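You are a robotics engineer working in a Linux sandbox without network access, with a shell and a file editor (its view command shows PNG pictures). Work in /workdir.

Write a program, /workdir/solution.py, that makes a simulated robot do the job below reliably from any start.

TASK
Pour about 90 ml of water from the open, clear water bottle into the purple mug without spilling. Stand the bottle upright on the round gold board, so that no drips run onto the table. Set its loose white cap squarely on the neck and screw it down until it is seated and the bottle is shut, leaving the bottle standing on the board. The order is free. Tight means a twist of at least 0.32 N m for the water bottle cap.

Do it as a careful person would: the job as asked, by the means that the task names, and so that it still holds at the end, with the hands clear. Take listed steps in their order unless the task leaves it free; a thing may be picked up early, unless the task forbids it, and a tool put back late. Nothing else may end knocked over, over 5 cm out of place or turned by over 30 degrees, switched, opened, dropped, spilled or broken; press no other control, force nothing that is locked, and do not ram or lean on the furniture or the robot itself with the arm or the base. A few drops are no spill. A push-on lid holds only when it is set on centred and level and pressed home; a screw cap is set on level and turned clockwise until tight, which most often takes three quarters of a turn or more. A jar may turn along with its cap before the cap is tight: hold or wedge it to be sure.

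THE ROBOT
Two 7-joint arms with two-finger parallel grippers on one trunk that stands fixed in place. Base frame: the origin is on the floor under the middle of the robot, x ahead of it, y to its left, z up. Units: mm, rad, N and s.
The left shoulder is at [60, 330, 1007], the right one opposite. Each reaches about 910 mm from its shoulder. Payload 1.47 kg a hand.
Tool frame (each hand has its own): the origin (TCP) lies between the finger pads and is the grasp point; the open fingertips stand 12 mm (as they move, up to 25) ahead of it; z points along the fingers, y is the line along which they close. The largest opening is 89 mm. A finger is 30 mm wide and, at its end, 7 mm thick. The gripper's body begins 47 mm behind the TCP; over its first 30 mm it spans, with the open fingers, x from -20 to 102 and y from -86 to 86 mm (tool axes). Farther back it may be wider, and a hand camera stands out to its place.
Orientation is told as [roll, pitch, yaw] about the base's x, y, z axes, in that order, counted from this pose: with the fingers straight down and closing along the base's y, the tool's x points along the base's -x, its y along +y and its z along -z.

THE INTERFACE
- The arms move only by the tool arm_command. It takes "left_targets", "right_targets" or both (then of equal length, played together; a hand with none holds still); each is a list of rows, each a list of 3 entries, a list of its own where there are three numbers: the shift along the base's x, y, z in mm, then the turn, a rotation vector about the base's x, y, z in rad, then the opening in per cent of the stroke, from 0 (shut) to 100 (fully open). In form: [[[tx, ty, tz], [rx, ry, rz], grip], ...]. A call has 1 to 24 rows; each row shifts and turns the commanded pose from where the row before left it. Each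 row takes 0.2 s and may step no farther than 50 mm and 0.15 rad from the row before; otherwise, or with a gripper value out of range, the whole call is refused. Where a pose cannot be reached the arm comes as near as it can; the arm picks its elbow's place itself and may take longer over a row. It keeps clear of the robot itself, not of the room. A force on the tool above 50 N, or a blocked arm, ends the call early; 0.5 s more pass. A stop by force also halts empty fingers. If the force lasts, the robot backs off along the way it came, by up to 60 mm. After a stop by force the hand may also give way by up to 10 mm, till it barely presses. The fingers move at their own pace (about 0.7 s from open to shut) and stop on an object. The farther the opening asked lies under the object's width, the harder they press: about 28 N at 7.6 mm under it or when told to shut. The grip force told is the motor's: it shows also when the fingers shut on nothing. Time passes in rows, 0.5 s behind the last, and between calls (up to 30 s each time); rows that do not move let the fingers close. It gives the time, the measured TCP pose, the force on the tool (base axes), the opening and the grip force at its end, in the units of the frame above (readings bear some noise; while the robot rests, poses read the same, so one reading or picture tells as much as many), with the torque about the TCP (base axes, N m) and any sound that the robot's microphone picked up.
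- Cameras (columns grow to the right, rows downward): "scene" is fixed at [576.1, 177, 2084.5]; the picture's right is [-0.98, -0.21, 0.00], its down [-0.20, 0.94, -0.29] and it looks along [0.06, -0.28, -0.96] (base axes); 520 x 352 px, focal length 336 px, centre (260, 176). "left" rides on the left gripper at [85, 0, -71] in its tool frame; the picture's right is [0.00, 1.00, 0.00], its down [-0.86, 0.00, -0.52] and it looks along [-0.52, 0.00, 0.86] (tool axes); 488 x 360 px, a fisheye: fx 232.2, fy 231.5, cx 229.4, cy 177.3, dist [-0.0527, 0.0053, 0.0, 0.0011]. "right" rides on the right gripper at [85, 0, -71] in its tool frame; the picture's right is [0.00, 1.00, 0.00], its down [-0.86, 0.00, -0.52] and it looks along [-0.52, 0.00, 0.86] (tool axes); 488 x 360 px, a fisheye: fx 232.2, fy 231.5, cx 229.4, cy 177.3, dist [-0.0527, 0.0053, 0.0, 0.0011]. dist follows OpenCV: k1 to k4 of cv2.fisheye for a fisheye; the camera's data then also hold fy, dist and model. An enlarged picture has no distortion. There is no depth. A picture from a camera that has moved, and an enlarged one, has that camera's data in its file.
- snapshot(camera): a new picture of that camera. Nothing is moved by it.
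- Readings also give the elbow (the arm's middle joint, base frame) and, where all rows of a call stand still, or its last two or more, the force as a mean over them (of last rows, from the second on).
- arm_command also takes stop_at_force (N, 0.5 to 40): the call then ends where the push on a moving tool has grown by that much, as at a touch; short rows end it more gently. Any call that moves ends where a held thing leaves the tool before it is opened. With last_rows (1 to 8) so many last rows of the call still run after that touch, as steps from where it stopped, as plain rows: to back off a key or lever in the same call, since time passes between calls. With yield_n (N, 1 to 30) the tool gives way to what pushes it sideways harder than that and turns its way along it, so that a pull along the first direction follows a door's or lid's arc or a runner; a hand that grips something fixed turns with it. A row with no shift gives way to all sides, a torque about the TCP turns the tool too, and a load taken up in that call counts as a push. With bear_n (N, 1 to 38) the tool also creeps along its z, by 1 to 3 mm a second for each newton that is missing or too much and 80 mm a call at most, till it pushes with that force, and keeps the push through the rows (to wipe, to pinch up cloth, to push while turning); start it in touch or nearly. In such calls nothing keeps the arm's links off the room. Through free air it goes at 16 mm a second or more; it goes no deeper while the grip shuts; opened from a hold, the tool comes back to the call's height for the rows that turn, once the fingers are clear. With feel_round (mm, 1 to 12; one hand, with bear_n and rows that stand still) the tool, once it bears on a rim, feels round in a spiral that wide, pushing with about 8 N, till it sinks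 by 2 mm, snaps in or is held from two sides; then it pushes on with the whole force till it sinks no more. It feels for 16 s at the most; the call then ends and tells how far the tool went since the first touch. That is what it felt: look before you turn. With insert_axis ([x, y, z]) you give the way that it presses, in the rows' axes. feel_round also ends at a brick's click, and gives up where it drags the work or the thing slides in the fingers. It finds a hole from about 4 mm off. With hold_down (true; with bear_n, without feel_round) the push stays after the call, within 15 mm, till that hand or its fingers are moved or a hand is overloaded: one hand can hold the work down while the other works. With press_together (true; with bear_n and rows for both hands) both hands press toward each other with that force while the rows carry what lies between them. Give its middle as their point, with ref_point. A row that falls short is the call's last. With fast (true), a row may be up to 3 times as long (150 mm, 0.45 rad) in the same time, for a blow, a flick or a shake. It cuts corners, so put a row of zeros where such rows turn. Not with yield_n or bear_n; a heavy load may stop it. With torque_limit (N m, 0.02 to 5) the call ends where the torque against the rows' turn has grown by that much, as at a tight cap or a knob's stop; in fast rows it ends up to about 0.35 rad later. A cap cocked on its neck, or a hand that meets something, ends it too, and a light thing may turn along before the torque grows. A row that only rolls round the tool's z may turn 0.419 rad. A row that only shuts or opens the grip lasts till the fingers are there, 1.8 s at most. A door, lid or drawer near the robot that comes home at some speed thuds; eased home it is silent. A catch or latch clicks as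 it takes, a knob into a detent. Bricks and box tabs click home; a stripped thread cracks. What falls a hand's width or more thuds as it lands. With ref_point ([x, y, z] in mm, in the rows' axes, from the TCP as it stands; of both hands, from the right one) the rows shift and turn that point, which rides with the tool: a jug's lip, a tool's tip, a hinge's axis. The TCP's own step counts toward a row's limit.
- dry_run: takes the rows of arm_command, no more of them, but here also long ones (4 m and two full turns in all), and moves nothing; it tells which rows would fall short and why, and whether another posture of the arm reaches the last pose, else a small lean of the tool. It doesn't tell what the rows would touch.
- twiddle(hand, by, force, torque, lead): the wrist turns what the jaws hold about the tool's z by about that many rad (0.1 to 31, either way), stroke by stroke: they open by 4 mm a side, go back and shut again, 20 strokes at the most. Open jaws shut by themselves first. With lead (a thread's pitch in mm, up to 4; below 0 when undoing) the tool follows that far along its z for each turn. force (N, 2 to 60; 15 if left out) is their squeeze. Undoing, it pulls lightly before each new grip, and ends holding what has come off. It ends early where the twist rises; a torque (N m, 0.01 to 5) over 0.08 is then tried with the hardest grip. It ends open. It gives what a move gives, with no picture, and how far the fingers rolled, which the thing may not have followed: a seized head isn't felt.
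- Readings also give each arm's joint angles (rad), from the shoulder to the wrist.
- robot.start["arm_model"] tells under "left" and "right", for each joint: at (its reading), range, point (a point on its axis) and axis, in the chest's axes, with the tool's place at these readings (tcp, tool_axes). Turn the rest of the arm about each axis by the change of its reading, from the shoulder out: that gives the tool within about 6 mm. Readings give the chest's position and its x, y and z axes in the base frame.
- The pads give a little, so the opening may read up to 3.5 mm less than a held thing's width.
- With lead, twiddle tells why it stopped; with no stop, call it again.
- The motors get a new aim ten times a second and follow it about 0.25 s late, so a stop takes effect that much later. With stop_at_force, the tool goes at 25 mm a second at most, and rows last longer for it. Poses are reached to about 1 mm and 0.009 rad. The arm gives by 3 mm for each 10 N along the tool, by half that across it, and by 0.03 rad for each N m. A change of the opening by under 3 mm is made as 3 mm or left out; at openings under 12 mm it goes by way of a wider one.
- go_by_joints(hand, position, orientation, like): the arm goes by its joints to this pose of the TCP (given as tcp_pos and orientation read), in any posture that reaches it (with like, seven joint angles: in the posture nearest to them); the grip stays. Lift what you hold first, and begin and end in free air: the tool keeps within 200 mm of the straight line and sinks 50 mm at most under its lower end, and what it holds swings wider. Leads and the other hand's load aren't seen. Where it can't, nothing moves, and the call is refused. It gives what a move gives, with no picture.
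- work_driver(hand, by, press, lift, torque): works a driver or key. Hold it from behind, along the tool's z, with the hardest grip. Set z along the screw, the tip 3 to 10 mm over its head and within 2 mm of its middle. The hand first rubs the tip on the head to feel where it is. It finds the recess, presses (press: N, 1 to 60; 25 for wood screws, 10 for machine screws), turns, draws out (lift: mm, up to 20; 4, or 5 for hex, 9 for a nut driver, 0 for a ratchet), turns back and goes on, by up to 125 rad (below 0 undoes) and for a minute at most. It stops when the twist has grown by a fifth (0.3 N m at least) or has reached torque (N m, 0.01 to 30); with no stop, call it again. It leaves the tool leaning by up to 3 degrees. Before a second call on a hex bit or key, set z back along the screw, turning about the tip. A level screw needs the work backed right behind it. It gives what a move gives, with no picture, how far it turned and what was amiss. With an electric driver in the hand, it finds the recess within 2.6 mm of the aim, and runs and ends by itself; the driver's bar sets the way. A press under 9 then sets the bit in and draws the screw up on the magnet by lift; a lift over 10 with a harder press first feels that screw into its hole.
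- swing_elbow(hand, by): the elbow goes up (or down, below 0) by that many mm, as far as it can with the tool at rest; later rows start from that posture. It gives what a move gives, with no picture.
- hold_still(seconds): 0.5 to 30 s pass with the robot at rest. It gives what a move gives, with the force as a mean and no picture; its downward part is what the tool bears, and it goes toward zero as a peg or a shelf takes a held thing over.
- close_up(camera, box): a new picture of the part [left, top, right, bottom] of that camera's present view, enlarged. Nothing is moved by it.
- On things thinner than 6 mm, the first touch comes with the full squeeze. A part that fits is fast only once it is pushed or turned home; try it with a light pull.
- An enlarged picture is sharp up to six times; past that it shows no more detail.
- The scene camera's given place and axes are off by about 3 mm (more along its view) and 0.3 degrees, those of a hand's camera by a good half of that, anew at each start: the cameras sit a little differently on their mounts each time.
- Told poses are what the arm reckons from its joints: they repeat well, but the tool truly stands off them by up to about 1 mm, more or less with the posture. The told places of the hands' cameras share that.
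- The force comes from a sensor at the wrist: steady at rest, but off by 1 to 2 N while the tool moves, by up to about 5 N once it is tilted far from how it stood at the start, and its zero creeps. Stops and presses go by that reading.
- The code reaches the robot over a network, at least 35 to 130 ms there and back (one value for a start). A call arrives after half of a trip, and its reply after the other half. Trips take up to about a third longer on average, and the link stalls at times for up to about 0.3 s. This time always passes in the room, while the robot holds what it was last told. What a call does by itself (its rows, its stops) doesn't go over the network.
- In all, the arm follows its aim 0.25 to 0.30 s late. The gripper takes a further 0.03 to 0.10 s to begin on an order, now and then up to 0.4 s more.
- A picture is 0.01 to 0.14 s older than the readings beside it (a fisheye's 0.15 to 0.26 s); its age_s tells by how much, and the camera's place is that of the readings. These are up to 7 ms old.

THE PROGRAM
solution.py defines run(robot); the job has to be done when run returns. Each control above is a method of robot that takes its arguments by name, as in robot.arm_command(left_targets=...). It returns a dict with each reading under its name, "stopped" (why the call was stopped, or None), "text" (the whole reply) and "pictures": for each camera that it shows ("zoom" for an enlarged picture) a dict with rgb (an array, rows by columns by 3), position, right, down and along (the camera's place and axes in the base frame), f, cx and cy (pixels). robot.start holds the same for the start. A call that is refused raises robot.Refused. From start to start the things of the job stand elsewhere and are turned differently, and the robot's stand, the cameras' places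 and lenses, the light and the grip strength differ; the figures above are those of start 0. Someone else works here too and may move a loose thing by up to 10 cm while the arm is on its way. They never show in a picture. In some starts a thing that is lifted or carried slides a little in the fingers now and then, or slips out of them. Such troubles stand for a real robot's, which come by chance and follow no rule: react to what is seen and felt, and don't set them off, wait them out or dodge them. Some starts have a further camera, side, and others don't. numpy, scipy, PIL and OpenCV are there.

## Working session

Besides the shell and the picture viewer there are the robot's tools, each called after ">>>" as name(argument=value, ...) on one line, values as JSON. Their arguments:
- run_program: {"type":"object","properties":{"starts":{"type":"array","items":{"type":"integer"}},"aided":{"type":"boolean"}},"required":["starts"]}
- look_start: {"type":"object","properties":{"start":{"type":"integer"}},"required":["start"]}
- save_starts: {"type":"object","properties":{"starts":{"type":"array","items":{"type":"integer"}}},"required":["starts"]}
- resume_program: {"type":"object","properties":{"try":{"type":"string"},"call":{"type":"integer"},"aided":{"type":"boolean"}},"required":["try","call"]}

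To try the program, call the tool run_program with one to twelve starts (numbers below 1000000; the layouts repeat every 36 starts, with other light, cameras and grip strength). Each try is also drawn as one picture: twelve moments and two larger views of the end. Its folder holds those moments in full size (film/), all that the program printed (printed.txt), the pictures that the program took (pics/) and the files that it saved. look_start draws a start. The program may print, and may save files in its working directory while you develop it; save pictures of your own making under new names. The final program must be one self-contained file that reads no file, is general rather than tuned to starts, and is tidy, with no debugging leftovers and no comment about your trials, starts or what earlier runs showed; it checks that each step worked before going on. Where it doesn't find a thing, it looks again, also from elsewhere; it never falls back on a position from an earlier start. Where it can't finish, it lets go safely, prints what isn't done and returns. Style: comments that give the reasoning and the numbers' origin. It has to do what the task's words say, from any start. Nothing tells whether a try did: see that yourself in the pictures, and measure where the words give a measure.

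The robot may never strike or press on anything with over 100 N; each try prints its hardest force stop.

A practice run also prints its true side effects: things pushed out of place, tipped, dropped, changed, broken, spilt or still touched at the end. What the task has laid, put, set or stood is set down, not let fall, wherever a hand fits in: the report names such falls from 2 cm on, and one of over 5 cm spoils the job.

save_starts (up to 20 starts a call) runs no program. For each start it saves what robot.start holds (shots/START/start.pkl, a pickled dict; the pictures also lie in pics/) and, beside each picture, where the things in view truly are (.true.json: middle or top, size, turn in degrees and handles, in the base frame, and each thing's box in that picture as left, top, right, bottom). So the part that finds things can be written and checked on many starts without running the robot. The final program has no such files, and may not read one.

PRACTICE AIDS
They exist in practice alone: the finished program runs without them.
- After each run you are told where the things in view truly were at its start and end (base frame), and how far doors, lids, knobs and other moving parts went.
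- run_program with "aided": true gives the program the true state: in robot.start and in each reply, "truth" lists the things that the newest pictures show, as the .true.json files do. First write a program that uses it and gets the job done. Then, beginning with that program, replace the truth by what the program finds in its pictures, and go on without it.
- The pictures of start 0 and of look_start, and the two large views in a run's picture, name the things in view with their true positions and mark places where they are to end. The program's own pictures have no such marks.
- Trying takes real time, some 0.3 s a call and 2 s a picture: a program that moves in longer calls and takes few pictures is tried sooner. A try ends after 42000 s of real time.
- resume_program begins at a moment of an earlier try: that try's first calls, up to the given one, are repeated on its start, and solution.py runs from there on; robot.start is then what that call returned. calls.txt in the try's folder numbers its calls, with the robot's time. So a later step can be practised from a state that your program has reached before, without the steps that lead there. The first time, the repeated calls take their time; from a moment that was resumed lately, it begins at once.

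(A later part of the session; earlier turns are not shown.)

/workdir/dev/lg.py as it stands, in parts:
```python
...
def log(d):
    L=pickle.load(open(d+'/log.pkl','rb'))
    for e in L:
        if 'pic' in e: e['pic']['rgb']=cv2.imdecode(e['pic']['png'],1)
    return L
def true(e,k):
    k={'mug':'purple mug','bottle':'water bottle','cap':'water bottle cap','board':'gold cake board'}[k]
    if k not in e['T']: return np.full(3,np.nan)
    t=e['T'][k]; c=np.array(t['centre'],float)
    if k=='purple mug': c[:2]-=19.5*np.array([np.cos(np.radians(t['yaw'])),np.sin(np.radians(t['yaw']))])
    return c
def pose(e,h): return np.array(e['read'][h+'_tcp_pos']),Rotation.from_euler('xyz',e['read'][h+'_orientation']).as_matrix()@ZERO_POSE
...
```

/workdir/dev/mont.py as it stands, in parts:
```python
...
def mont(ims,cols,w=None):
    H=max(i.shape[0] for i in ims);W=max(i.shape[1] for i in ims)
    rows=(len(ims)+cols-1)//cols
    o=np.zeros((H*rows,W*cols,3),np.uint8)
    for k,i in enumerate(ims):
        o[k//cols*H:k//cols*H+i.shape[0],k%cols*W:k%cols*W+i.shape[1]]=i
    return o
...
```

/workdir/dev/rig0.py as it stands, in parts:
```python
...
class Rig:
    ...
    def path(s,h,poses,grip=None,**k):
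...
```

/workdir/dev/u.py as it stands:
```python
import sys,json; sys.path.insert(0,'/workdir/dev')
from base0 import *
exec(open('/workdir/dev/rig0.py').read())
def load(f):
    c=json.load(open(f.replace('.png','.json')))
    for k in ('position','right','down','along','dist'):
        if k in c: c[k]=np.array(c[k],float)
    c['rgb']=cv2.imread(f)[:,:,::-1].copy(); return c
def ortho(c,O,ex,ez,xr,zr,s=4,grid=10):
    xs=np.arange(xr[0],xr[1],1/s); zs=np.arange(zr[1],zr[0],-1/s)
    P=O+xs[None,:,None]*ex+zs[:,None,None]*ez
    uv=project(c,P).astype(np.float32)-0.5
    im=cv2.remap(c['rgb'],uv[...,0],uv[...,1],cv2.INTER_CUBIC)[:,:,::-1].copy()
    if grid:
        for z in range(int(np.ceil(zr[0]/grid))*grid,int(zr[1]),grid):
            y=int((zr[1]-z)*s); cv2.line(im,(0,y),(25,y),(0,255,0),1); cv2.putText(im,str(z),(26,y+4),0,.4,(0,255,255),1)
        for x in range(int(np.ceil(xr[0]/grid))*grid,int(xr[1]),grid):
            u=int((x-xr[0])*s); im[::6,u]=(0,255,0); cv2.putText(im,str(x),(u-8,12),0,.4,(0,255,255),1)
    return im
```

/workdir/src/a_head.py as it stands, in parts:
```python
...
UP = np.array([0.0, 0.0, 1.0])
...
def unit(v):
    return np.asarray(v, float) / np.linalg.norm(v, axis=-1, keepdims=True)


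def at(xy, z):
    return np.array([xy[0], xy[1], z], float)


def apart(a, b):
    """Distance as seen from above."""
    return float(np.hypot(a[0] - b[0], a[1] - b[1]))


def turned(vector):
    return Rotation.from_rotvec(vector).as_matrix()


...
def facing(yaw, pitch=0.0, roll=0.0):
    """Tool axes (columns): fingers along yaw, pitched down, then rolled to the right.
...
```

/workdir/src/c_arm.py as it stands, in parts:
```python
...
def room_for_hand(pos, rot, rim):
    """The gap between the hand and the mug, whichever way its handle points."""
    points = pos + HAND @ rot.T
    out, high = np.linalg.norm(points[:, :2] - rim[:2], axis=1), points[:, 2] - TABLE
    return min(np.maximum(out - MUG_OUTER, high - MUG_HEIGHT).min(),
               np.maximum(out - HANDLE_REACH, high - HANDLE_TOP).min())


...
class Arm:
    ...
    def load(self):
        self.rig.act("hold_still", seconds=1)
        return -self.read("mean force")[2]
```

```bash
cd /workdir && sed -n 290,540p src/d_job.py; cat dev/b.sh dev/x4.py dev/spy.py dev/lg.py dev/w8.py
```

```text
    def peering(self, yaw):
        """The pose in which the camera looks past the bottle, steeply into the mug.

        The bottle leans by 57 degrees, at which even a nearly full one does not run.
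        """
        rot = facing(yaw, 0.3, 0.96)
        return self.rim - rot @ (CAMERA + 200 * unit([-0.42, 0.57, 0.70])), rot

    def pouring_yaw(self):
        arm = self.right
        for offset in (0.55, 0.7, 0.4, 0.85, 0.25, 1.0, 1.2):
            yaw = arm.bearing(self.rim) + offset
            peer = self.peering(yaw)
            if arm.reaches((at(peer[0], CARRY), facing(yaw)), peer,
                           *(self.pouring(yaw, tilt) for tilt in (60, 80, 98))):
                return yaw
        raise Trouble("the mug is out of reach")

    def go_to_mug(self):
        """Goes to where it can look into the mug; returns the hand's yaw."""
        self.lift_bottle()
        yaw = self.pouring_yaw()
        pos, rot = self.peering(yaw)
        self.carry_to(pos, yaw)
        self.right.move((at(pos, CARRY), rot), (pos, rot))
        return yaw

    def measure_water(self):
        """Notes where the mug is and what it holds. False if it is no longer there."""
        view = self.rig.look_closely("right", self.rim, 52)
        rim, quality = fit_rim(view, self.rim, 15)
        if quality < 0.65:
            return False
        self.rim, line = rim, water_line(view, rim)
        if line is not None:
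            self.poured = max(line - LINE_ZERO, 0) * ML_PER_MM
        return True

    def tip(self, yaw, amount):
        """Pours about so much and comes back to look into the mug; returns the tilt reached.

        At 66 degrees no water runs yet, and half of the rim shows: if the mug is not
        there any more, nothing is poured and the tilt is None.
        """
        arm, reached = self.right, None
        arm.move(self.pouring(yaw, 60), self.pouring(yaw, 66))
        self.check_hold()
        rim, quality = fit_rim(self.rig.look("right"), self.rim, 12)
        if quality > 0.3 and apart(rim, self.rim) < 7:
            tilt = np.interp(amount + np.interp(amount, POURS, LAGS) - self.content, -HOLDS, TILTS)
            way = [self.pouring(yaw, t) for t in (60, 66, 70, *np.linspace(74, tilt - 1.5, 7), tilt)]
            arm.move(*way[1:])
            self.rig.act("hold_still", seconds=5.5)
            reached = np.degrees(np.arccos((arm.rot @ swung(self.hold[3]))[2]))
            arm.move(*way[-3::-2])
        arm.move(self.peering(yaw))
        return reached

    def pour(self):
        """Pours in a few goes, and reads the mug's water line after each.

        Once water has run, the tilt at which it dwindled tells what the bottle holds.
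        """
        yaw, before, tilt = self.go_to_mug(), self.poured, None
        for _ in range(16):
            if not self.measure_water():
                self.lift_bottle()
                self.rim = self.search("mug", self.right, self.spot_mug)
                yaw = self.go_to_mug()
                continue
            if tilt is not None:
                self.content = np.interp(tilt, TILTS, HOLDS) + np.interp(self.poured - before, POURS, LAGS)
            missing, before, tilt = WANTED - self.poured, self.poured, None
            if missing < 5:
                return self.lift_bottle()
            if self.hold_is_poor():
                self.renew_hold()
                yaw = self.go_to_mug()
            else:
                tilt = self.tip(yaw, min(45, 0.95 * missing))
        raise Trouble("the mug does not fill")

    # ---- the cap

    def cap_way(self, yaw, lean):
        """The poses of the first look, of the second look, and of the grip.

        The fingertips' lower corner ends 3 mm over the table. The more the hand leans,
        the nearer to that corner the cap has to lie to be held by most of its height.
        """
        rot, outward = facing(yaw, np.pi / 2 - lean), facing(yaw)[:, 2]
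        beyond = np.clip(2.5 / np.tan(lean + 1e-6), 5, TIP_HALF)
        pos = self.cap - beyond * outward - (CAP_HEIGHT - 3) * UP - rot @ [-TIP_HALF, 0, TIP_AHEAD]
        return [(pos + 110 * UP - 50 * outward, rot), (pos + 30 * UP - 5 * outward, rot), (pos, rot)]

    def cap_approach(self):
        """The most upright hand that reaches the cap and clears the mug, as yaw and lean."""
        for lean in np.radians([0, 12, 24, 36, 48]):
            for offset in (0, 0.4, -0.4, 0.8, -0.8, 1.2, -1.2):
                yaw = self.left.bearing(self.cap) + offset
                way = self.cap_way(yaw, lean)
                if all(room_for_hand(*pose, self.rim) > 10 for pose in way):
                    if self.left.reaches(*way, (way[1][0] + 15 * facing(yaw)[:, 2], way[1][1])):
                        return yaw, lean
                    break
        raise Trouble("the cap is out of reach")

    def cap_is_there(self):
        view = self.rig.look_closely("left", self.cap, 45)
        cap, quality = fit_cap(view, self.cap, 18, self.floor_at(self.cap))
        if quality > 0.7:
            self.cap = cap
        return quality > 0.7

    def grasp_cap(self):
        """Takes the cap, looking twice on the way. False if it is no longer there."""
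        arm = self.left
        yaw, lean = self.cap_approach()
        arm.opening = CAP_OPEN
        for stage in (0, 1):
            arm.move(self.cap_way(yaw, lean)[stage])
            if not self.cap_is_there():
                arm.move(self.cap_way(yaw, lean)[0])
                return False
        way = self.cap_way(yaw, lean)
        arm.move(*way[1:], step=10)
        arm.grip(CAP_GRIP)
        self.cap_hold, self.cap_lean = arm.rot.T @ (self.cap - arm.pos) * [1, 0, 1], lean
        self.has_cap = 28 < arm.gap < 35
        if not self.has_cap:
            arm.grip(CAP_OPEN)
        arm.move(way[1], way[0])
        return self.has_cap

    def take_cap(self):
        self.carry_to(BOTTLE_WAITS, 0.2)
        for _ in range(5):
            if self.grasp_cap():
                return
            self.cap = self.search("cap", self.left, self.spot_cap)
        raise Trouble("the cap could not be taken")

    def cap_top(self):
        return self.left.pos + self.left.rot @ self.cap_hold

    def bringing_cap(self, top):
        """The left hand's pose that holds the cap level, with its top at a place."""
        rot = facing(self.left.bearing(CAPPING), np.pi / 2 - self.cap_lean)
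        return top - rot @ self.cap_hold, rot

    def feel_cap_on(self, aim):
        """Lowers the cap onto the neck and circles till it sinks; tells whether it did.

        Its top stands 14 mm over the mouth while it rests on the neck's rim, and 5 mm once
        it rests on the thread.
        """
        left = self.left
        left.move(self.bringing_cap(aim + (CAP_HEIGHT + 7) * UP), step=15)
        if not left.touch(*self.bringing_cap(aim - 2 * UP), 4):
            return False
        high = (self.cap_top() - self.place_of(MOUTH))[2]
        caught = left.command([[[0, 0, 0], [0, 0, 0], CAP_GRIP]] * 2,
                              bear_n=8, feel_round=5, insert_axis=[0, 0, -1])
        sank = -self.rig.reading.get("the left tool went since the first touch", [0, 0, 0])[2]
        self.note = (round(high, 1), sank, (caught or '')[28:45], self.rig.reading.get("the left tool went since the first touch"))
        return "held from two sides" in (caught or "") and (sank > 6 or high < 8)

    def set_cap_on(self):
        """Brings both together and lets the cap find its way over the neck by feel."""
        left, right = self.left, self.right
        left.move(self.bringing_cap(CAP_WAITS))
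        yaw = right.bearing(CAPPING) + 0.45
        self.carry_to(CAPPING, yaw)
        right.move(self.carrying(MOUTH, CAPPING, facing(yaw)))
        left.move(self.bringing_cap(at(CAPPING, CAP_WAITS[2])), self.bringing_cap(CAPPING + 35 * UP))
        # Each pair of fingers centres its load, so the aim is least sure along the right hand.
        for along in (0, 5, -5):
            self.check_hold()
            aim = self.place_of(MOUTH) + along * facing(yaw)[:, 2]
            if self.feel_cap_on(aim):
                return
            left.move(self.bringing_cap(at(self.cap_top(), aim[2] + CAP_HEIGHT + 12)), step=10)
        raise Trouble("the cap does not go over the neck")

    def screw_cap_down(self):
        """Takes a straight hold of the cap on the neck and turns it till it is tight."""
        left = self.left
        top = self.cap_top()
        left.grip(CAP_LOOSE)
        self.has_cap = False
        # The fingertips reach 10 mm down the cap, and so stay off the neck's collar.
        left.move((top + (TIP_AHEAD - 10) * UP, facing(left.bearing(CAPPING), np.pi / 2)))
        reply = self.rig.act("twiddle", hand="left", by=9, force=20, torque=TWIST, lead=THREAD_PITCH)
        # A cocked cap jams at once; a square one runs for most of a turn first.
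        self.tight = "torque asked for" in (reply["stopped"] or "") and reply["fingers rolled"] > 3.8
        left.shift(45 * UP, step=15)
        left.move(OUTLOOKS["left"][0])
        self.rig.look_closely("right", self.place_of(MOUTH) - 8 * UP, 28)
        if not self.tight:
            raise Trouble(f"the cap does not go tight: {reply['stopped']}")

    # ---- the board

    def place_on_board(self):
        """The place nearest the board's middle that the hand reaches, and its yaw.

        Up to 75 mm from the middle, the bottle's foot is still 12 mm inside the edge.
        """
        ways = [self.holder.bearing(self.board) + np.pi + turn for turn in (0, -0.8, 0.8, -1.6, 1.6)]
        for off in range(0, 76, 15):
            for way in ways[:5 if off > 50 else 1]:
                foot = self.board + off * facing(way)[:, 2]
                if (yaw := self.grasp_yaw(self.holder, foot)) is not None:
                    return foot, yaw
        raise Trouble("the board is out of reach")

    def stand_on_board(self):
        self.lift_bottle()
        for _ in range(4):
            foot, yaw = self.place_on_board()
            self.carry_to(foot, yaw)
            board = self.search("board", self.holder, self.spot_board)
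            if apart(board, self.board) < 20:
                break
            self.board = board
        self.carry_to(foot, yaw)
        self.set_bottle_down(foot, yaw)
        self.board = self.search("board", self.right, self.spot_board)
        self.on_board = apart(self.foot, self.board) < BOARD_RADIUS - LABEL_RADIUS

    def do(self):
        self.survey()
        self.take_bottle()
        self.pour()
        self.check_hold()
        if self.hold_is_poor():
            self.renew_hold()
        self.take_cap()
        self.set_cap_on()
        self.screw_cap_down()
        self.stand_on_board()
#!/bin/bash
cd /workdir; cat src/a_head.py src/b_see.py src/c_arm.py src/d_job.py dev/spy.py "$@" > solution.py; python3 -m py_compile solution.py
def wrap(j, name, fn):
    f = getattr(j, name)
    def g(*a, **k):
        r = f(*a, **k); fn(r, *a); return r
    setattr(j, name, g)
def run(robot):
    S = Spy(robot); j = Job(S); N = dict(w=[], h=[], c=[], s=[], o=[])
    def note(k, v): N[k].append(v)
    def bh(r, arm, *a):
        h = r[0]; t = arm.rot.T @ (S.true('bottle') - arm.pos); e = h[:3] - 19.3 * swung(h[3]) - t
        note('h', (h[0], h[2], h[3] * 57, r[1], np.nan_to_num(np.hypot(e[0], e[2]))))
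    wrap(j, 'see_bottle_in_hand', bh); wrap(j, 'renew_hold', lambda r: note('w', 'RENEW'))
    wrap(j, 'measure_water', lambda r: note('w', round(j.poured) if r else 'gone'))
    wrap(j, 'tip', lambda r, *a: note('w', f'<{r:.1f}>' if r else 'skip'))
    wrap(j, 'feel_cap_on', lambda r, *a: note('s', '%s %s %s' % (j.note[0], j.note[3], 'ok' if r else 'NO ' + j.note[2])))
    wrap(j, 'search', lambda r, n, *a: note('o', f'{n[:3]}{apart(r, S.true(n)):.0f}'))
    try: j.do()
    except Trouble as e: print('TROUBLE', e)
    finally:
        S.dump(); h = np.array(N['h']).reshape(-1, 5)
        print('W', *N['w'], '| S', *N['s'], '| tw', *[e['text'].split('rolled: ')[1][:4] for e in S.log if e['name'] == 'twiddle'], '|', *N['o'])
        if len(h): print('H', h[0, :3], h[-1, :3], f'q{h[:,3].min():.2f} e{h[:,4].max():.1f}', j.tight, j.on_board)


# ---- dev shim (never part of the final file)
import pickle, sys, copy, time
np.set_printoptions(precision=1, suppress=True, linewidth=200)
class Spy:
    def __init__(s, robot):
        s.r = robot; s.start = robot.start; s.Refused = robot.Refused; s.T = {}; s.log = []; s.last = robot.start; s.note(robot.start)
    def note(s, r):
        for t in r.get('truth') or []: s.T[t['name']] = t
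        if 'left_tcp_pos' in r: s.last = r
    def true(s, k):
        k = {'mug': 'purple mug', 'bottle': 'water bottle', 'cap': 'water bottle cap', 'board': 'gold cake board'}[k]
        if k not in s.T: return np.full(3, np.nan)
        t = s.T[k]; c = np.array(t['centre'], float)
        if k == 'purple mug': c[:2] -= 19.5 * np.array([np.cos(np.radians(t['yaw'])), np.sin(np.radians(t['yaw']))])
        return c
    def __getattr__(s, name):
        def call(**k):
            r = getattr(s.r, name)(**k); s.note(r)
            f = sys._getframe(1); stack = []
            while f and len(stack) < 7: stack.append(f.f_code.co_name); f = f.f_back
            e = dict(name=name, args=k, stack=stack, T=copy.deepcopy(s.T), t=s.last['t'], stopped=r.get('stopped'),
                     read={a: b for a, b in s.last.items() if a.startswith(('left', 'right'))})
            if name not in ('snapshot', 'close_up'): e['text'] = r['text']
            else:
                c = dict(list(r['pictures'].values())[0]); c['png'] = cv2.imencode('.png', c.pop('rgb'))[1]; e['pic'] = c
            s.log.append(e)
            return r
        return call
    def dump(s): pickle.dump(s.log, open('log.pkl', 'wb'))
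import sys,glob,pickle,time,json,os
sys.path.insert(0,'/workdir/dev')
from mont import mont
exec(''.join(open(f'/workdir/src/{n}.py').read() for n in ('a_head','b_see','c_arm','d_job')))
np.set_printoptions(precision=1,suppress=True,linewidth=220)
def log(d):
    L=pickle.load(open(d+'/log.pkl','rb'))
    for e in L:
        if 'pic' in e: e['pic']['rgb']=cv2.imdecode(e['pic']['png'],1)
    return L
def true(e,k):
    k={'mug':'purple mug','bottle':'water bottle','cap':'water bottle cap','board':'gold cake board'}[k]
    if k not in e['T']: return np.full(3,np.nan)
    t=e['T'][k]; c=np.array(t['centre'],float)
    if k=='purple mug': c[:2]-=19.5*np.array([np.cos(np.radians(t['yaw'])),np.sin(np.radians(t['yaw']))])
    return c
def pose(e,h): return np.array(e['read'][h+'_tcp_pos']),Rotation.from_euler('xyz',e['read'][h+'_orientation']).as_matrix()@ZERO_POSE
def bgr(e,txt=''):
    im=e['pic']['rgb'][:,:,::-1].copy(); cv2.putText(im,txt,(3,14),0,.5,(0,255,0),1); return im
if __name__=='__main__':
    L=log(sys.argv[1]); a,b=(int(x) for x in sys.argv[2:4]) if len(sys.argv)>3 else (0,999)
    for i,e in enumerate(L):
        if a<=i<=b:
            h='left' if 'left_targets' in e['args'] or e['args'].get('hand')=='left' or e['args'].get('camera')=='left' else 'right'
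            p,R=pose(e,h); r=e['read']
            print(i,e['t'],e['name'][:8],e['args'].get('camera',h),'<'.join(s for s in e['stack'] if s not in('act','command','move','look','run','<module>'))[:50],p,np.array(r[h+'_ft_force']),r[h+'_finger_gap'],
              'B',R.T@(true(e,'bottle')-p) if 'pic' in e else '',e['stopped'] or '')
def mount(st,h):
    p,R=pose({'read':st},h); v=View(st['pictures'][h],p+R@CAMERA); d,q=fit_fingers(v,p,R,88.8); return CAMERA-d
def view(e,h,m):
    p,R=pose(e,h); return View(e['pic'],p+R@m)
import sys; sys.path.insert(0,'/workdir/dev')
from lg import *
ims=[]
for s in (7,8,15,3):
    L=log(f'runs/017_start{s}'); st=pickle.load(open(f'shots/{s}/start.pkl','rb')); m=mount(st,'right'); o=[]; sel=[]
    for i,e in enumerate(L):
        if e['name']=='snapshot' and 'see_bottle_in_hand' in e['stack'] and e['args']['camera']=='right':
            p,R=pose(e,'right'); h,q=fit_held_bottle(view(e,'right',m),p,R,e['read']['right_finger_gap'],[5,0,-6,0],[16,2,12,.2]); t=R.T@(true(e,'bottle')-p)+[19.3,0,0]
            print(s,i,e['t'],e['stack'][4][:8],t[[0,2]],'tilt',e['T']['water bottle']['tilt'],'fit',(h*[1,1,1,57])[[0,2,3]],round(q,2),e['read']['right_finger_gap']); sel.append(i)
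    ims+= [bgr(L[i],f'{s} {i}') for i in (sel[0],sel[-3],sel[-1])]
cv2.imwrite('dev/m1.png',mont(ims,3))
```

```bash
cd /workdir && ls runs | tail -30 && cat dev/mont.py && cat > dev/v1.py <<'E'
import sys; sys.path.insert(0,'/workdir/dev')
from lg import *
ims=[]
for s in (0,3,6,7,8,15,31,19):
    L=log(f'runs/017_start{s}'); sel=[i for i,e in enumerate(L) if e['name']=='snapshot' and 'see_bottle_in_hand' in e['stack'] and e['args']['camera']=='right']
    print(s,sel)
    for i in (sel[0],sel[2],sel[len(sel)//2],sel[-1]):
        e=L[i]; p,R=pose(e,'right'); t=R.T@(true(e,'bottle')-p)+[19.3,0,0]
        im=e['pic']['rgb'][:170,110:350,::-1].copy(); im=cv2.resize(im,None,fx=1.5,fy=1.5,interpolation=cv2.INTER_CUBIC)
        cv2.putText(im,f'{s} {i} x{t[0]:.0f} z{t[2]:.0f}',(3,245),0,.5,(0,255,0),1); ims.append(im)
cv2.imwrite('dev/m1.png',mont(ims[:16],4)); cv2.imwrite('dev/m2.png',mont(ims[16:],4))
E
python3 dev/v1.py
```

```text
012_start4
013_start0
013_start1
013_start2
013_start35
014_start0
014_start1
014_start19
014_start2
014_start23
014_start25
014_start29
014_start35
014_start4
014_start5
015_start15
015_start23
015_start25
015_start31
015_start5
015_start7
016_start31
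017_start0
017_start15
017_start19
017_start3
017_start31
017_start6
017_start7
017_start8
import cv2,numpy as np,sys
def mont(ims,cols,w=None):
    H=max(i.shape[0] for i in ims);W=max(i.shape[1] for i in ims)
    rows=(len(ims)+cols-1)//cols
    o=np.zeros((H*rows,W*cols,3),np.uint8)
    for k,i in enumerate(ims):
        o[k//cols*H:k//cols*H+i.shape[0],k%cols*W:k%cols*W+i.shape[1]]=i
    return o
if __name__=='__main__':
    out=sys.argv[1];cols=int(sys.argv[2])
    ims=[]
    for f in sys.argv[3:]:
        i=cv2.imread(f); cv2.putText(i,f[-32:],(3,14),0,0.45,(0,255,0),1); ims.append(i)
    cv2.imwrite(out,mont(ims,cols))
0 [15, 22, 27, 35, 43, 51, 54, 69, 72, 87, 91, 93]
3 [18, 25, 30, 38, 46, 49, 63, 66, 71, 76]
6 [15, 22, 27, 35, 43, 46, 61, 64, 79, 83, 85]
7 [16, 23, 28, 36, 44, 52, 55, 70, 73, 78]
8 [15, 22, 27, 35, 43, 51, 59, 62, 77, 80, 85, 89]
15 [15, 22, 27, 35, 43, 51, 56, 60]
31 [15, 22, 27, 35, 43, 51, 54, 68, 71, 76, 81, 96, 103, 105]
19 [66, 72, 77, 85, 93, 101, 104, 118, 121, 126, 131]
```

View /workdir/dev/m1.png

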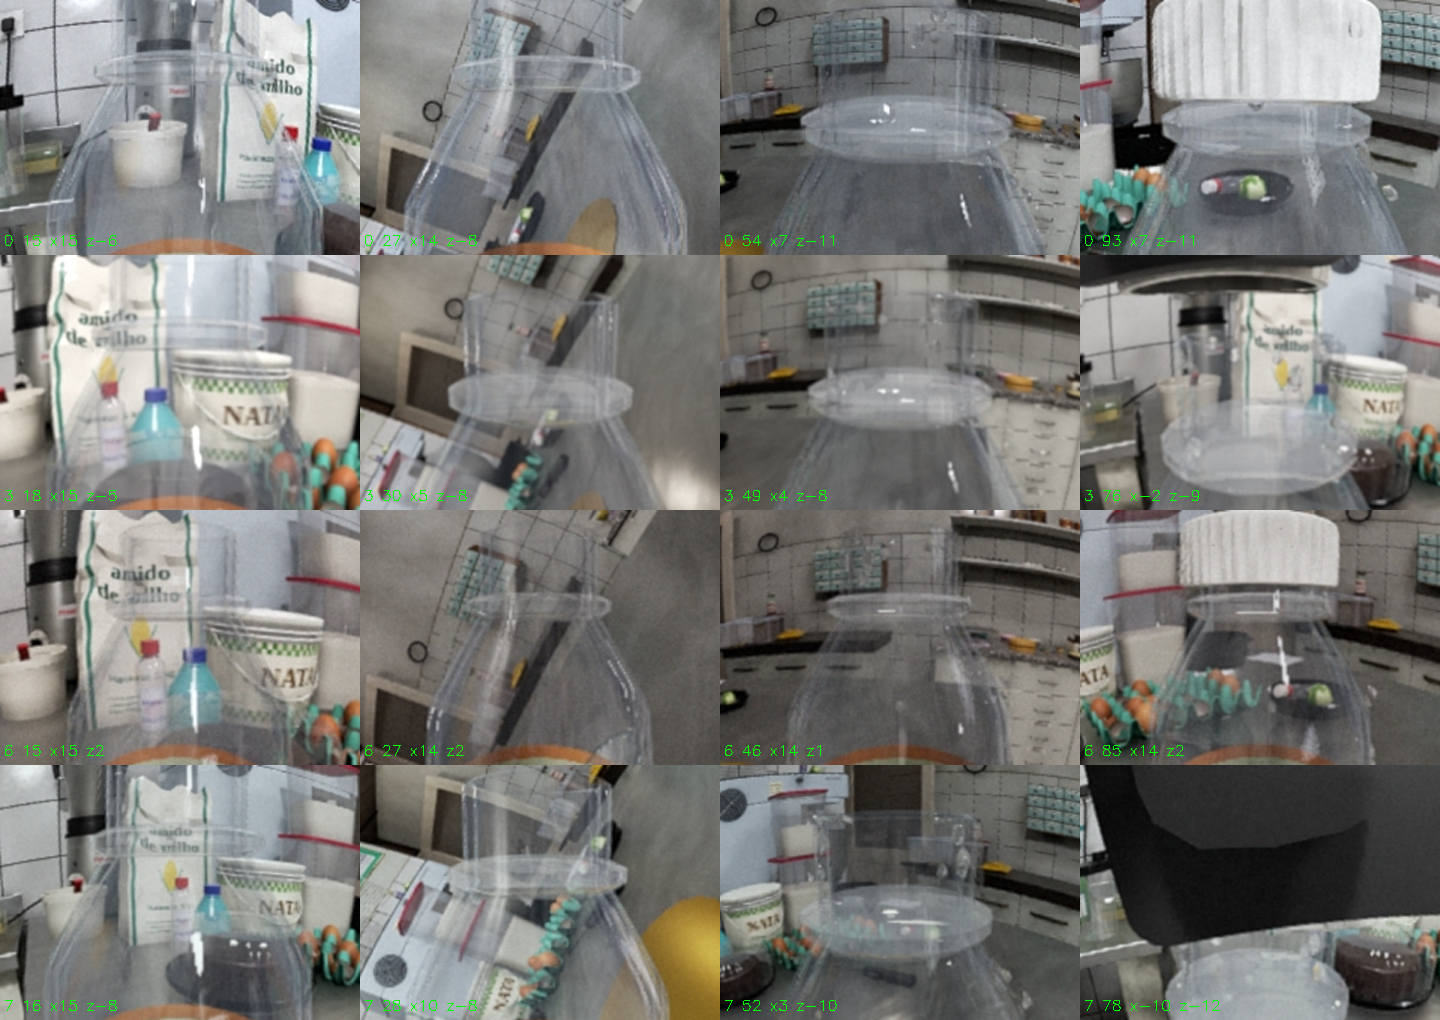

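```bash
cd /workdir && cat > dev/v2.py <<'E'
import sys; sys.path.insert(0,'/workdir/dev')
from lg import *
for d in sorted(glob.glob('runs/01[3457]_start*')):
    try: L=log(d)
    except Exception as ex: continue
    prev=None; o=[]; t0=None; tl=None
    for i,e in enumerate(L):
        if 'pic' in e and e['args']['camera']=='right' and 45<e['read']['right_finger_gap']<70:
            p,R=pose(e,'right'); t=R.T@(true(e,'bottle')-p)+[19.3,0,0]
            if np.linalg.norm(t)>60: continue
            if prev is None: o.append(f"[{e['t']:.0f}: {t[0]:.0f},{t[1]:.0f},{t[2]:.0f}]")
            elif np.linalg.norm(t-prev)>2.2: o.append(f"{tl:.0f}-{e['t']:.0f}({e['stack'][4][:7]}): {t[0]-prev[0]:.1f},{t[2]-prev[2]:.1f}")
            prev=t; tl=e['t']
    print(d[5:],*o,f'end {tl}')
E
python3 dev/v2.py; python3 - <<'E'
import json,glob
S=set()
for f in glob.glob('/workdir/shots/*/pics/*scene.true.json')+glob.glob('/workdir/shots/*/*scene.true.json'):
    for t in json.load(open(f)) if isinstance(json.load(open(f)),list) else json.load(open(f))['things']:
        if 'bottle' in t['name']: S.add((t['name'],tuple(t['size'])))
print(S)
E
```

```text
013_start0 [17: 1,0,-4] 75-94(run): -5.7,-0.5 end 157.1
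013_start1 [17: -1,0,-2] end 145.0
013_start2 [16: -0,0,-2] end 144.4
013_start35 [19: 0,-0,-2] end 145.3
014_start0 [17: 0,-0,-2] end 22.8
014_start1 [19: -1,-0,-2] end 24.1
014_start19 [51: 1,0,0] end 56.7
014_start2 [16: 0,1,-2] end 22.1
014_start23 end None
014_start25 end None
014_start29 [61: 1,-0,-3] end 66.3
014_start35 [18: 1,0,-5] end 23.6
014_start4 [16: -0,-0,1] end 20.8
014_start5 [51: 1,-0,-6] end 56.0
015_start15 [19: 0,0,-5] 19-28(carry_t): -10.8,0.2 46-58(pour): -3.5,-3.0 72-79(carry_t): -4.3,-2.6 end 79.4
015_start23 [54: 1,-0,-5] end 204.6
015_start25 [58: -0,-0,-1] 72-85(pour): -1.9,-2.1 end 180.4
015_start31 [16: 0,0,-2] end 185.1
015_start5 [55: -1,-0,-1] end 180.4
015_start7 [18: 0,0,-4] 43-44(tip): -5.0,-0.9 44-57(pour): -4.6,-2.1 57-65(carry_t): -1.4,1.8 end 156.0
017_start0 [18: 15,0,-6] 18-29(carry_t): -1.4,-2.1 49-62(pour): -4.6,-1.8 79-81(carry_t): -2.2,-1.1 end 161.5
017_start15 [18: 16,-0,-4] 18-27(carry_t): -11.2,-1.4 45-57(pour): -7.6,-2.6 58-71(pour): -2.4,1.5 74-80(carry_t): -7.0,0.1 end 82.8
017_start19 [57: 15,-0,-1] end 182.3
017_start3 [18: 15,-0,-5] 18-27(carry_t): -10.2,-2.3 63-84(carry_t): -5.5,-0.8 end 132.5
017_start31 [16: 15,-0,-3] end 216.8
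017_start6 [18: 15,0,2] end 145.5
017_start7 [18: 15,-0,-8] 18-26(carry_t): -5.2,-0.4 32-45(pour): -5.9,-2.4 78-82(carry_t): -12.9,-1.3 end 147.5
017_start8 [17: 16,0,-4] 17-28(carry_t): -4.6,-1.8 93-97(do): -3.3,0.1 121-124(set_cap): -6.8,-0.3 end 178.8
{('water bottle cap', (32.0, 32.0, 14.0)), ('water bottle', (65.0, 63.0, 212.0))}
```

```bash
cd /workdir && cat > dev/v3.py <<'E'
import sys; sys.path.insert(0,'/workdir/dev')
from lg import *
def fk(st,h,q):
    m=st['arm_model'][h]; P=np.array(m['point'],float); A=np.array(m['axis'],float); q0=np.array(m['at'])
    R=np.eye(3); t=np.zeros(3); pts=[]; axs=[]
    for k in range(7):
        p=R@P[k]+t; a=R@A[k]; pts.append(p+st['chest position']); axs.append(a)
        Q=turned(a*(q[k]-q0[k])); R=Q@R; t=Q@(t-p)+p
    return np.array(pts),np.array(axs)
if __name__=='__main__':
  for d in sorted(glob.glob('runs/01[57]_start*')):
    L=log(d); s=int(d.split('start')[1]); st=pickle.load(open(f'shots/{s}/start.pkl','rb'))
    for i,e in enumerate(L):
        if (e['name']=='arm_command' and 'right_targets' in e['args'] and (('grip' in e['stack'] and e['args']['right_targets'][0][2] in (55,100)) or (e['stopped'] and 'touch' not in e['stack']))):
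            p,R=pose(e,'right'); pts,ax=fk(st,'right',e['read']['right_joint angles'])
            print(d[5:],i,p,'elb',np.array(e['read']['right_elbow']),'j5',R.T@(pts[4]-p),'j6',R.T@(pts[5]-p),R.T@ax[5],'mug',R.T@(at(true(e,'mug'),991)-p) if e['stopped'] else '',(e['stopped'] or '')[:30])
E
python3 dev/v3.py
```

```text
015_start15 14 [ 700.5  224.  1025.1] elb [ 316.9 -208.9 1097.2] j5 [  32.4  -68.5 -246.9] j6 [  32.4  -68.5 -246.9] [ 0.9  0.4 -0. ] mug  
015_start23 67 [ 781.9   57.7 1027.5] elb [ 300.  -276.1 1174. ] j5 [  61.2  -45.9 -246.5] j6 [  61.2  -45.9 -246.5] [ 0.6  0.8 -0. ] mug  
015_start23 152 [ 846.9   75.3 1027.6] elb [ 331.8 -236.8 1083.9] j5 [  42.9  -62.3 -247. ] j6 [  42.9  -62.3 -247. ] [0.8 0.6 0. ] mug  
015_start25 67 [ 658.9  -19.4 1025.8] elb [ 201.  -327.9 1268.9] j5 [  74.1  -18.3 -247.1] j6 [  74.1  -18.3 -247.1] [ 0.2  1.  -0. ] mug  
015_start25 143 [ 821.6  -71.6 1030.7] elb [ 332.1 -339.  1128.9] j5 [  31.5  -69.5 -246.5] j6 [  31.5  -69.5 -246.5] [0.9 0.4 0. ] mug  
015_start31 14 [ 616.1   56.5 1025. ] elb [ 206.9 -316.9 1265. ] j5 [  75.1  -16.7 -246.1] j6 [  75.1  -16.7 -246.1] [ 0.2  1.  -0. ] mug  
015_start5 67 [ 644.1   75.1 1026. ] elb [ 231.  -299.1 1248.9] j5 [  68.1  -33.8 -246.5] j6 [  68.1  -33.8 -246.5] [0.4 0.9 0. ] mug  
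015_start5 148 [ 898.  -121.9 1029.5] elb [ 334.2 -320.1 1124.1] j5 [  53.1  -55.7 -246.9] j6 [  53.1  -55.7 -246.9] [0.7 0.7 0. ] mug  
015_start7 14 [ 600.2  148.  1025.2] elb [ 238. -281. 1240.] j5 [  68.8  -32.6 -246.8] j6 [  68.8  -32.6 -246.8] [ 0.4  0.9 -0. ] mug  
015_start7 91 [ 834.4   42.6 1038.2] elb [ 322.  -246.9 1122. ] j5 [   8.2  -76.  -247.2] j6 [   8.2  -76.  -247.2] [ 1.   0.1 -0. ] mug  
017_start0 14 [ 521.4  242.2 1010.2] elb [ 248.2 -251.  1223.9] j5 [  70.9  -27.8 -247. ] j6 [  70.9  -27.8 -247. ] [ 0.4  0.9 -0. ] mug  
017_start0 96 [ 878.5  -61.2 1021.6] elb [ 324.1 -281.  1135.1] j5 [  63.1  -43.  -247. ] j6 [  63.1  -43.  -247. ] [ 0.6  0.8 -0. ] mug  
017_start15 14 [ 699.6  223.3 1009.7] elb [ 318.2 -211.  1095.2] j5 [  34.7  -68.3 -245.9] j6 [  34.7  -68.3 -245.9] [0.9 0.5 0. ] mug  
017_start19 65 [ 592.5   59.5 1013.1] elb [ 199.1 -307.  1269.1] j5 [  70.5  -31.  -246.4] j6 [  70.5  -31.  -246.4] [0.4 0.9 0. ] mug  
017_start3 17 [ 708.1  269.  1010.1] elb [ 299.9 -171.1 1083.9] j5 [  46.7  -61.2 -246.8] j6 [  46.7  -61.2 -246.8] [ 0.8  0.6 -0. ] mug  
017_start31 14 [ 617.    57.5 1010.3] elb [ 215.  -317.  1261.1] j5 [  75.8  -12.8 -246.7] j6 [  75.8  -12.8 -246.7] [ 0.2  1.  -0. ] mug  
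017_start31 108 [ 809.4   19.3 1014.1] elb [ 331.1 -293.1 1124.9] j5 [  42.   -63.9 -246.5] j6 [  42.   -63.9 -246.5] [ 0.8  0.5 -0. ] mug  
017_start31 109 [ 781.7  -48.  1014.8] elb [ 308.1 -333.1 1171. ] j5 [  45.8  -60.2 -246.6] j6 [  45.8  -60.2 -246.6] [0.8 0.6 0. ] mug [ -23.2 -141.2 -283.4] stopped in row 6 (right hand):
017_start6 14 [ 712.3  256.4 1010.8] elb [ 303.1 -180.9 1094. ] j5 [  49.4  -57.4 -247.4] j6 [  49.4  -57.4 -247.4] [ 0.8  0.6 -0. ] mug  
017_start6 88 [ 862.3  -56.8 1014. ] elb [ 327.  -311.2 1136.8] j5 [  58.4  -48.5 -246.6] j6 [  58.4  -48.5 -246.6] [0.6 0.8 0. ] mug  
017_start7 15 [ 600.1  151.  1009.9] elb [ 245.2 -278.  1235.1] j5 [  69.7  -29.9 -247. ] j6 [  69.7  -29.9 -247. ] [ 0.4  0.9 -0. ] mug  
017_start8 14 [ 667.2  189.4 1009.7] elb [ 286.  -246.9 1181.9] j5 [  65.5  -39.  -247.1] j6 [  65.5  -39.  -247.1] [ 0.5  0.9 -0. ] mug  
```

```bash
cd /workdir && ls runs/017_start31 runs/017_start31/film; python3 dev/lg.py runs/017_start31 98 120 | cut -c1-230
```

```text
runs/017_start31:
calls.txt
film
film.png
log.pkl
pics
printed.txt
solution.py

runs/017_start31/film:
00_0s.png
01_6s.png
02_22s.png
03_38s.png
04_51s.png
05_67s.png
06_88s.png
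07_102s.png
08_143s.png
09_192s.png
10_209s.png
11_222s.png
98 208.3 arm_comm right search<g<stand_on_board<do [ 480.4 -428.8 1259.4] [-1.6 -1.1 -1.5] 57.6 B  
99 208.3 snapshot right <genexpr><spot_board<search<g<stand_on_board<do [ 480.4 -428.8 1259.4] [-1.6 -1.1 -1.5] 57.6 B [-5.4 -0.1 -2.6] 
100 208.3 snapshot scene <genexpr><spot_board<search<g<stand_on_board<do [ 480.4 -428.8 1259.4] [-1.6 -1.1 -1.5] 57.6 B [-5.4 -0.1 -2.6] 
101 210.0 arm_comm right lift_bottle<carry_to<stand_on_board<do [ 480.7 -428.8 1259.6] [-2.2 -1.4 -1.3] 57.6 B  
102 214.0 arm_comm right carry_to<stand_on_board<do [ 803.7   16.5 1142.5] [-2.7 -0.6 -0.5] 57.6 B  
103 214.0 snapshot right see_bottle_in_hand<g<check_hold<carry_to<stand_on_ [ 803.7   16.5 1142.5] [-2.7 -0.6 -0.5] 57.6 B [-5.5 -1.  -2.1] 
104 216.8 arm_comm right set_bottle_down<stand_on_board<do [ 808.1   18.3 1036.1] [-2.1 -0.9 -1. ] 57.6 B  
105 216.8 snapshot right see_bottle_in_hand<g<check_hold<set_bottle_down<st [ 808.1   18.3 1036.1] [-2.1 -0.9 -1. ] 57.6 B [-5.1 -0.1 -2.6] 
106 218.1 arm_comm right set_bottle_down<stand_on_board<do [ 809.6   19.1 1021.5] [-2.3 -1.  -1.3] 57.6 B  
107 219.6 arm_comm right touch<set_bottle_down<stand_on_board<do [ 809.4   19.3 1014.1] [-2.2 -0.8  0.8] 57.6 B  stopped in row 4 (right hand): the force on the tool changed by as much as was asked; the commanded pose now lies on 
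108 220.8 arm_comm right grip<set_bottle_down<stand_on_board<do [ 809.4   19.3 1014.1] [-2.5 -0.8  0.9] 88.9 B  
109 222.4 arm_comm right set_bottle_down<stand_on_board<do [ 781.7  -48.  1014.8] [-2.5 -0.7  0.8] 88.9 B  stopped in row 6 (right hand): the arm was blocked; the commanded pose is now the measured one
```

View /workdir/runs/017_start31/film.png

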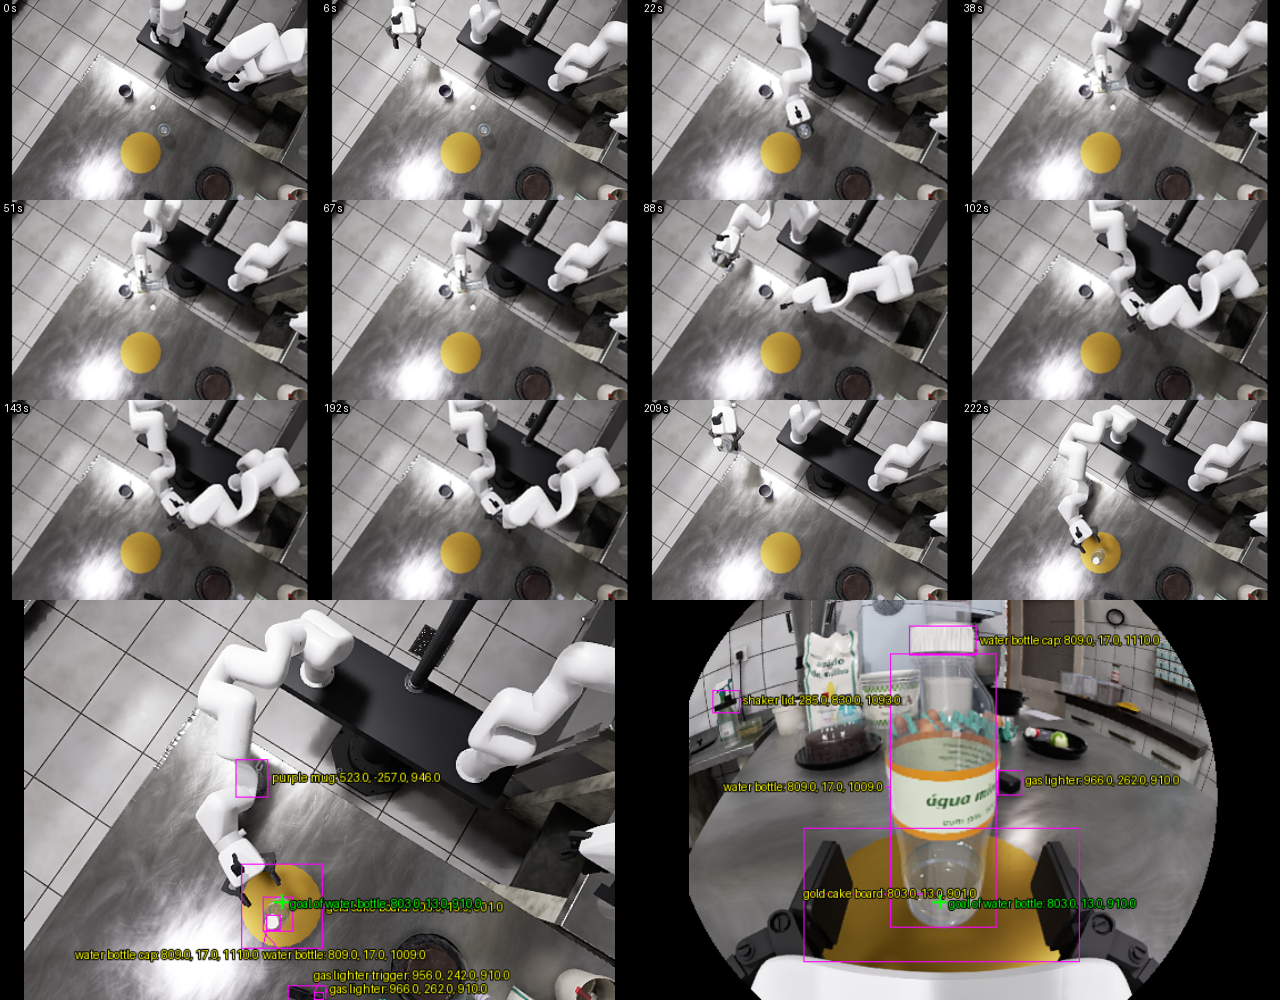

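```bash
cd /workdir && cat dev/lay.py; cat > dev/v4.py <<'E'
import sys; sys.path.insert(0,'/workdir/dev')
from lg import *
def truth(s):
    f=glob.glob(f'shots/{s}/**/*scene.true.json',recursive=True)[0]; J=json.load(open(f)); J=J if isinstance(J,list) else J['things']
    return {'T':{t['name']:t for t in J}}
S=np.array([60,-330,1007.])
def room(foot,yaw,rim):
    rot=facing(yaw); pos=foot+UP*115; w=pos-247*rot[:,2]-60*rot[:,1]
    b=unit(at(S-w,0)); pts=[w+k*b for k in range(0,301,20)]
    return min(apart(p,rim) for p in pts), room_for_hand(pos,rot,rim)
if __name__=='__main__':
  for s in range(36):
    e=truth(s); rim=true(e,'mug'); o=[]
    for n in ('bottle','board'):
        f=at(true(e,n),900); br=np.arctan2(f[1]+330,f[0]-60)
        r=[room(f,br+off,rim) for off in (-0.45,0.15,0.3,0.45,0.6,0.75,1.05)]
        o.append(f'{n[:3]} {apart(f,S):.0f} '+' '.join(f'{a:3.0f}/{min(b,99):2.0f}' for a,b in r))
    print(s,f'mug {apart(rim,S):.0f}',*o,sep=' | ')
E
python3 dev/v4.py
```

```text
import sys; sys.path.insert(0,'/workdir/dev')
from u import *
import glob
def layouts():
    L={}
    for s in range(40):
        T={}
        for f in glob.glob(f'/workdir/shots/{s}/pics/*.true.json'):
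            for t in json.load(open(f))['things']: T[t['name']]=t
        L[s]=T
    return L
if __name__=='__main__':
  for s,T in layouts().items():
    o=f'{s:2d} '
    for k in ('water bottle','purple mug','gold cake board','water bottle cap'):
        if k not in T: o+=' -- '; continue
        c=np.array(T[k]['centre'][:2]); o+=f"| {c[0]:4.0f},{c[1]:5.0f} L{np.linalg.norm(c-[60,330]):4.0f} R{np.linalg.norm(c-[60,-330]):4.0f} "
        if k=='purple mug': o+=f"{T[k]['yaw']:5.0f}"
    st=pickle.load(open(f'shots/{s}/start.pkl','rb'))
    print(o,np.round(st['left_tcp_pos']),np.round(st['right_tcp_pos']),'side' in st['pictures'])
0 | mug 575 | bot 729 582/99 519/99 498/99 474/99 450/99 428/99 395/99 | boa 850 393/99 300/99 268/80 236/59 206/60 179/60 139/78
1 | mug 758 | bot 643 679/99 569/99 533/99 495/99 457/99 419/99 349/99 | boa 830 516/99 396/99 359/99 321/99 283/83 246/42 179/10
2 | mug 572 | bot 758 599/99 530/99 512/99 491/99 471/99 452/99 423/99 | boa 846 422/99 334/99 303/99 272/98 243/95 216/98 178/99
3 | mug 606 | bot 876 511/99 432/99 405/99 378/99 351/99 327/99 291/99 | boa 826 427/99 328/99 293/93 258/59 225/42 196/46 154/47
4 | mug 600 | bot 708 519/99 426/99 389/99 352/99 316/99 284/96 238/96 | boa 853 401/99 303/99 269/73 236/46 204/40 176/43 135/55
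5 | mug 371 | bot 989 140/99  79/99  92/99 112/99 137/99 165/99 230/99 | boa 862  73/99 142/99 163/99 183/99 201/99 221/99 267/99
6 | mug 798 | bot 877 749/99 670/99 642/99 612/99 583/99 557/99 516/99 | boa 848 572/99 451/99 414/99 376/99 338/99 301/97 237/63
7 | mug 681 | bot 716 509/99 393/99 357/99 320/99 282/88 244/43 173/-4 | boa 834 332/72 213/21 178/ 3 143/-7 106/-17  69/-26   8/-17
8 | mug 478 | bot 795 441/99 370/99 348/99 325/99 302/99 282/99 252/99 | boa 904 235/99 151/75 125/79  99/75  73/84  51/99  20/99
9 | mug 668 | bot 608 630/99 534/99 496/99 458/99 420/99 384/99 321/99 | boa 876 441/99 334/99 298/96 262/59 228/36 197/35 153/35
10 | mug 545 | bot 715 547/99 486/99 464/99 439/99 415/99 393/99 360/99 | boa 839 416/99 335/99 306/99 277/99 249/99 224/99 188/99
11 | mug 824 | bot 826 728/99 631/99 594/99 557/99 521/99 488/99 436/99 | boa 761 538/99 438/99 407/99 374/99 339/99 303/99 228/33
12 | mug 814 | bot 739 791/99 717/99 685/99 649/99 614/99 583/99 535/99 | boa 771 662/99 544/99 507/99 469/99 431/99 394/99 327/99
13 | mug 765 | bot 826 737/99 663/99 636/99 607/99 578/99 552/99 512/99 | boa 724 598/99 482/99 447/99 410/99 372/99 334/99 261/63
14 | mug 549 | bot 848 458/99 381/99 355/99 328/99 302/99 279/99 245/99 | boa 773 361/99 258/65 221/20 185/-4 151/-17 122/-17  80/15
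15 | mug 430 | bot 842 252/99 175/80 149/83 123/81  99/84  79/99  48/99 | boa 884  92/97   9/63  17/75  44/99  66/99  86/99 116/99
16 | mug 781 | bot 820 660/99 556/99 518/99 480/99 444/99 410/99 357/99 | boa 757 487/99 387/99 357/99 324/99 290/99 254/67 180/ 4
17 | mug 516 | bot 742 504/99 440/99 418/99 394/99 370/99 348/99 317/99 | boa 750 376/99 282/90 248/48 214/20 182/14 154/16 114/33
18 | mug 710 | bot 580 658/99 553/99 517/99 480/99 442/99 404/99 332/99 | boa 796 490/99 370/99 334/99 296/99 258/58 220/20 155/-7
19 | mug 605 | bot 914 540/99 458/99 434/99 410/99 386/99 364/99 331/99 | boa 721 456/99 345/99 307/99 269/71 231/28 195/ 4 139/-7
20 | mug 685 | bot 798 533/99 425/99 387/99 349/99 313/99 279/85 228/83 | boa 794 380/97 264/68 230/39 195/20 159/-4 122/-17  46/-26
21 | mug 512 | bot 769 545/99 471/99 454/99 436/99 418/99 401/99 375/99 | boa 890 337/99 256/99 229/99 202/99 176/99 154/99 120/99
22 | mug 659 | bot 640 634/99 555/99 518/99 480/99 444/99 410/99 358/99 | boa 741 431/99 315/99 280/91 243/56 206/20 168/-4  94/-26
23 | mug 753 | bot 974 504/99 400/99 366/99 331/99 299/99 269/99 224/99 | boa 880 403/99 281/91 245/58 208/21 170/-4 132/-17  62/-22
24 | mug 606 | bot 853 537/99 460/99 434/99 407/99 381/99 357/99 322/99 | boa 800 384/99 272/82 234/38 196/ 6 160/-14 128/-17  84/-4
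25 | mug 509 | bot 925 370/99 288/99 263/99 239/99 216/99 194/99 163/99 | boa 802 253/99 151/-5 117/-17  83/-17  52/-17  26/ 2  14/77
26 | mug 705 | bot 790 649/99 570/99 539/99 506/99 474/99 445/99 403/99 | boa 892 529/99 429/99 395/99 361/99 327/99 298/99 253/99
27 | mug 567 | bot 783 537/99 468/99 443/99 417/99 392/99 369/99 335/99 | boa 903 357/99 268/99 238/82 208/77 180/80 155/77 118/99
28 | mug 531 | bot 733 497/99 430/99 404/99 376/99 349/99 325/99 290/99 | boa 882 228/99 131/-4 100/-6  69/-4  39/15  14/42  22/99
29 | mug 782 | bot 978 628/99 537/99 507/99 475/99 445/99 417/99 375/99 | boa 846 474/99 355/99 320/99 283/96 246/56 208/20 134/-17
30 | mug 637 | bot 766 498/99 394/99 356/99 318/99 281/79 248/58 200/59 | boa 820 313/77 192/18 156/-4 119/-17  81/-26  43/-26  14/-4
31 | mug 494 | bot 675 344/99 237/50 199/20 161/-4 123/-17  89/-25  46/-4 | boa 818 248/99 151/-4 119/-17  88/-17  58/-4  33/20   6/99
32 | mug 776 | bot 781 618/99 501/99 464/99 426/99 388/99 351/99 286/99 | boa 804 402/83 308/42 279/34 250/31 219/20 187/ 4 120/-17
33 | mug 606 | bot 744 572/99 502/99 474/99 444/99 415/99 389/99 351/99 | boa 826 337/99 224/34 186/ 4 149/-17 113/-22  83/-20  39/ 7
34 | mug 630 | bot 769 622/99 554/99 531/99 505/99 479/99 456/99 421/99 | boa 861 384/99 276/83 240/39 204/13 170/-4 140/-5  97/20
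35 | mug 651 | bot 808 599/99 525/99 497/99 468/99 439/99 413/99 374/99 | boa 786 410/99 291/99 254/67 217/26 178/-4 141/-17  79/-17
```

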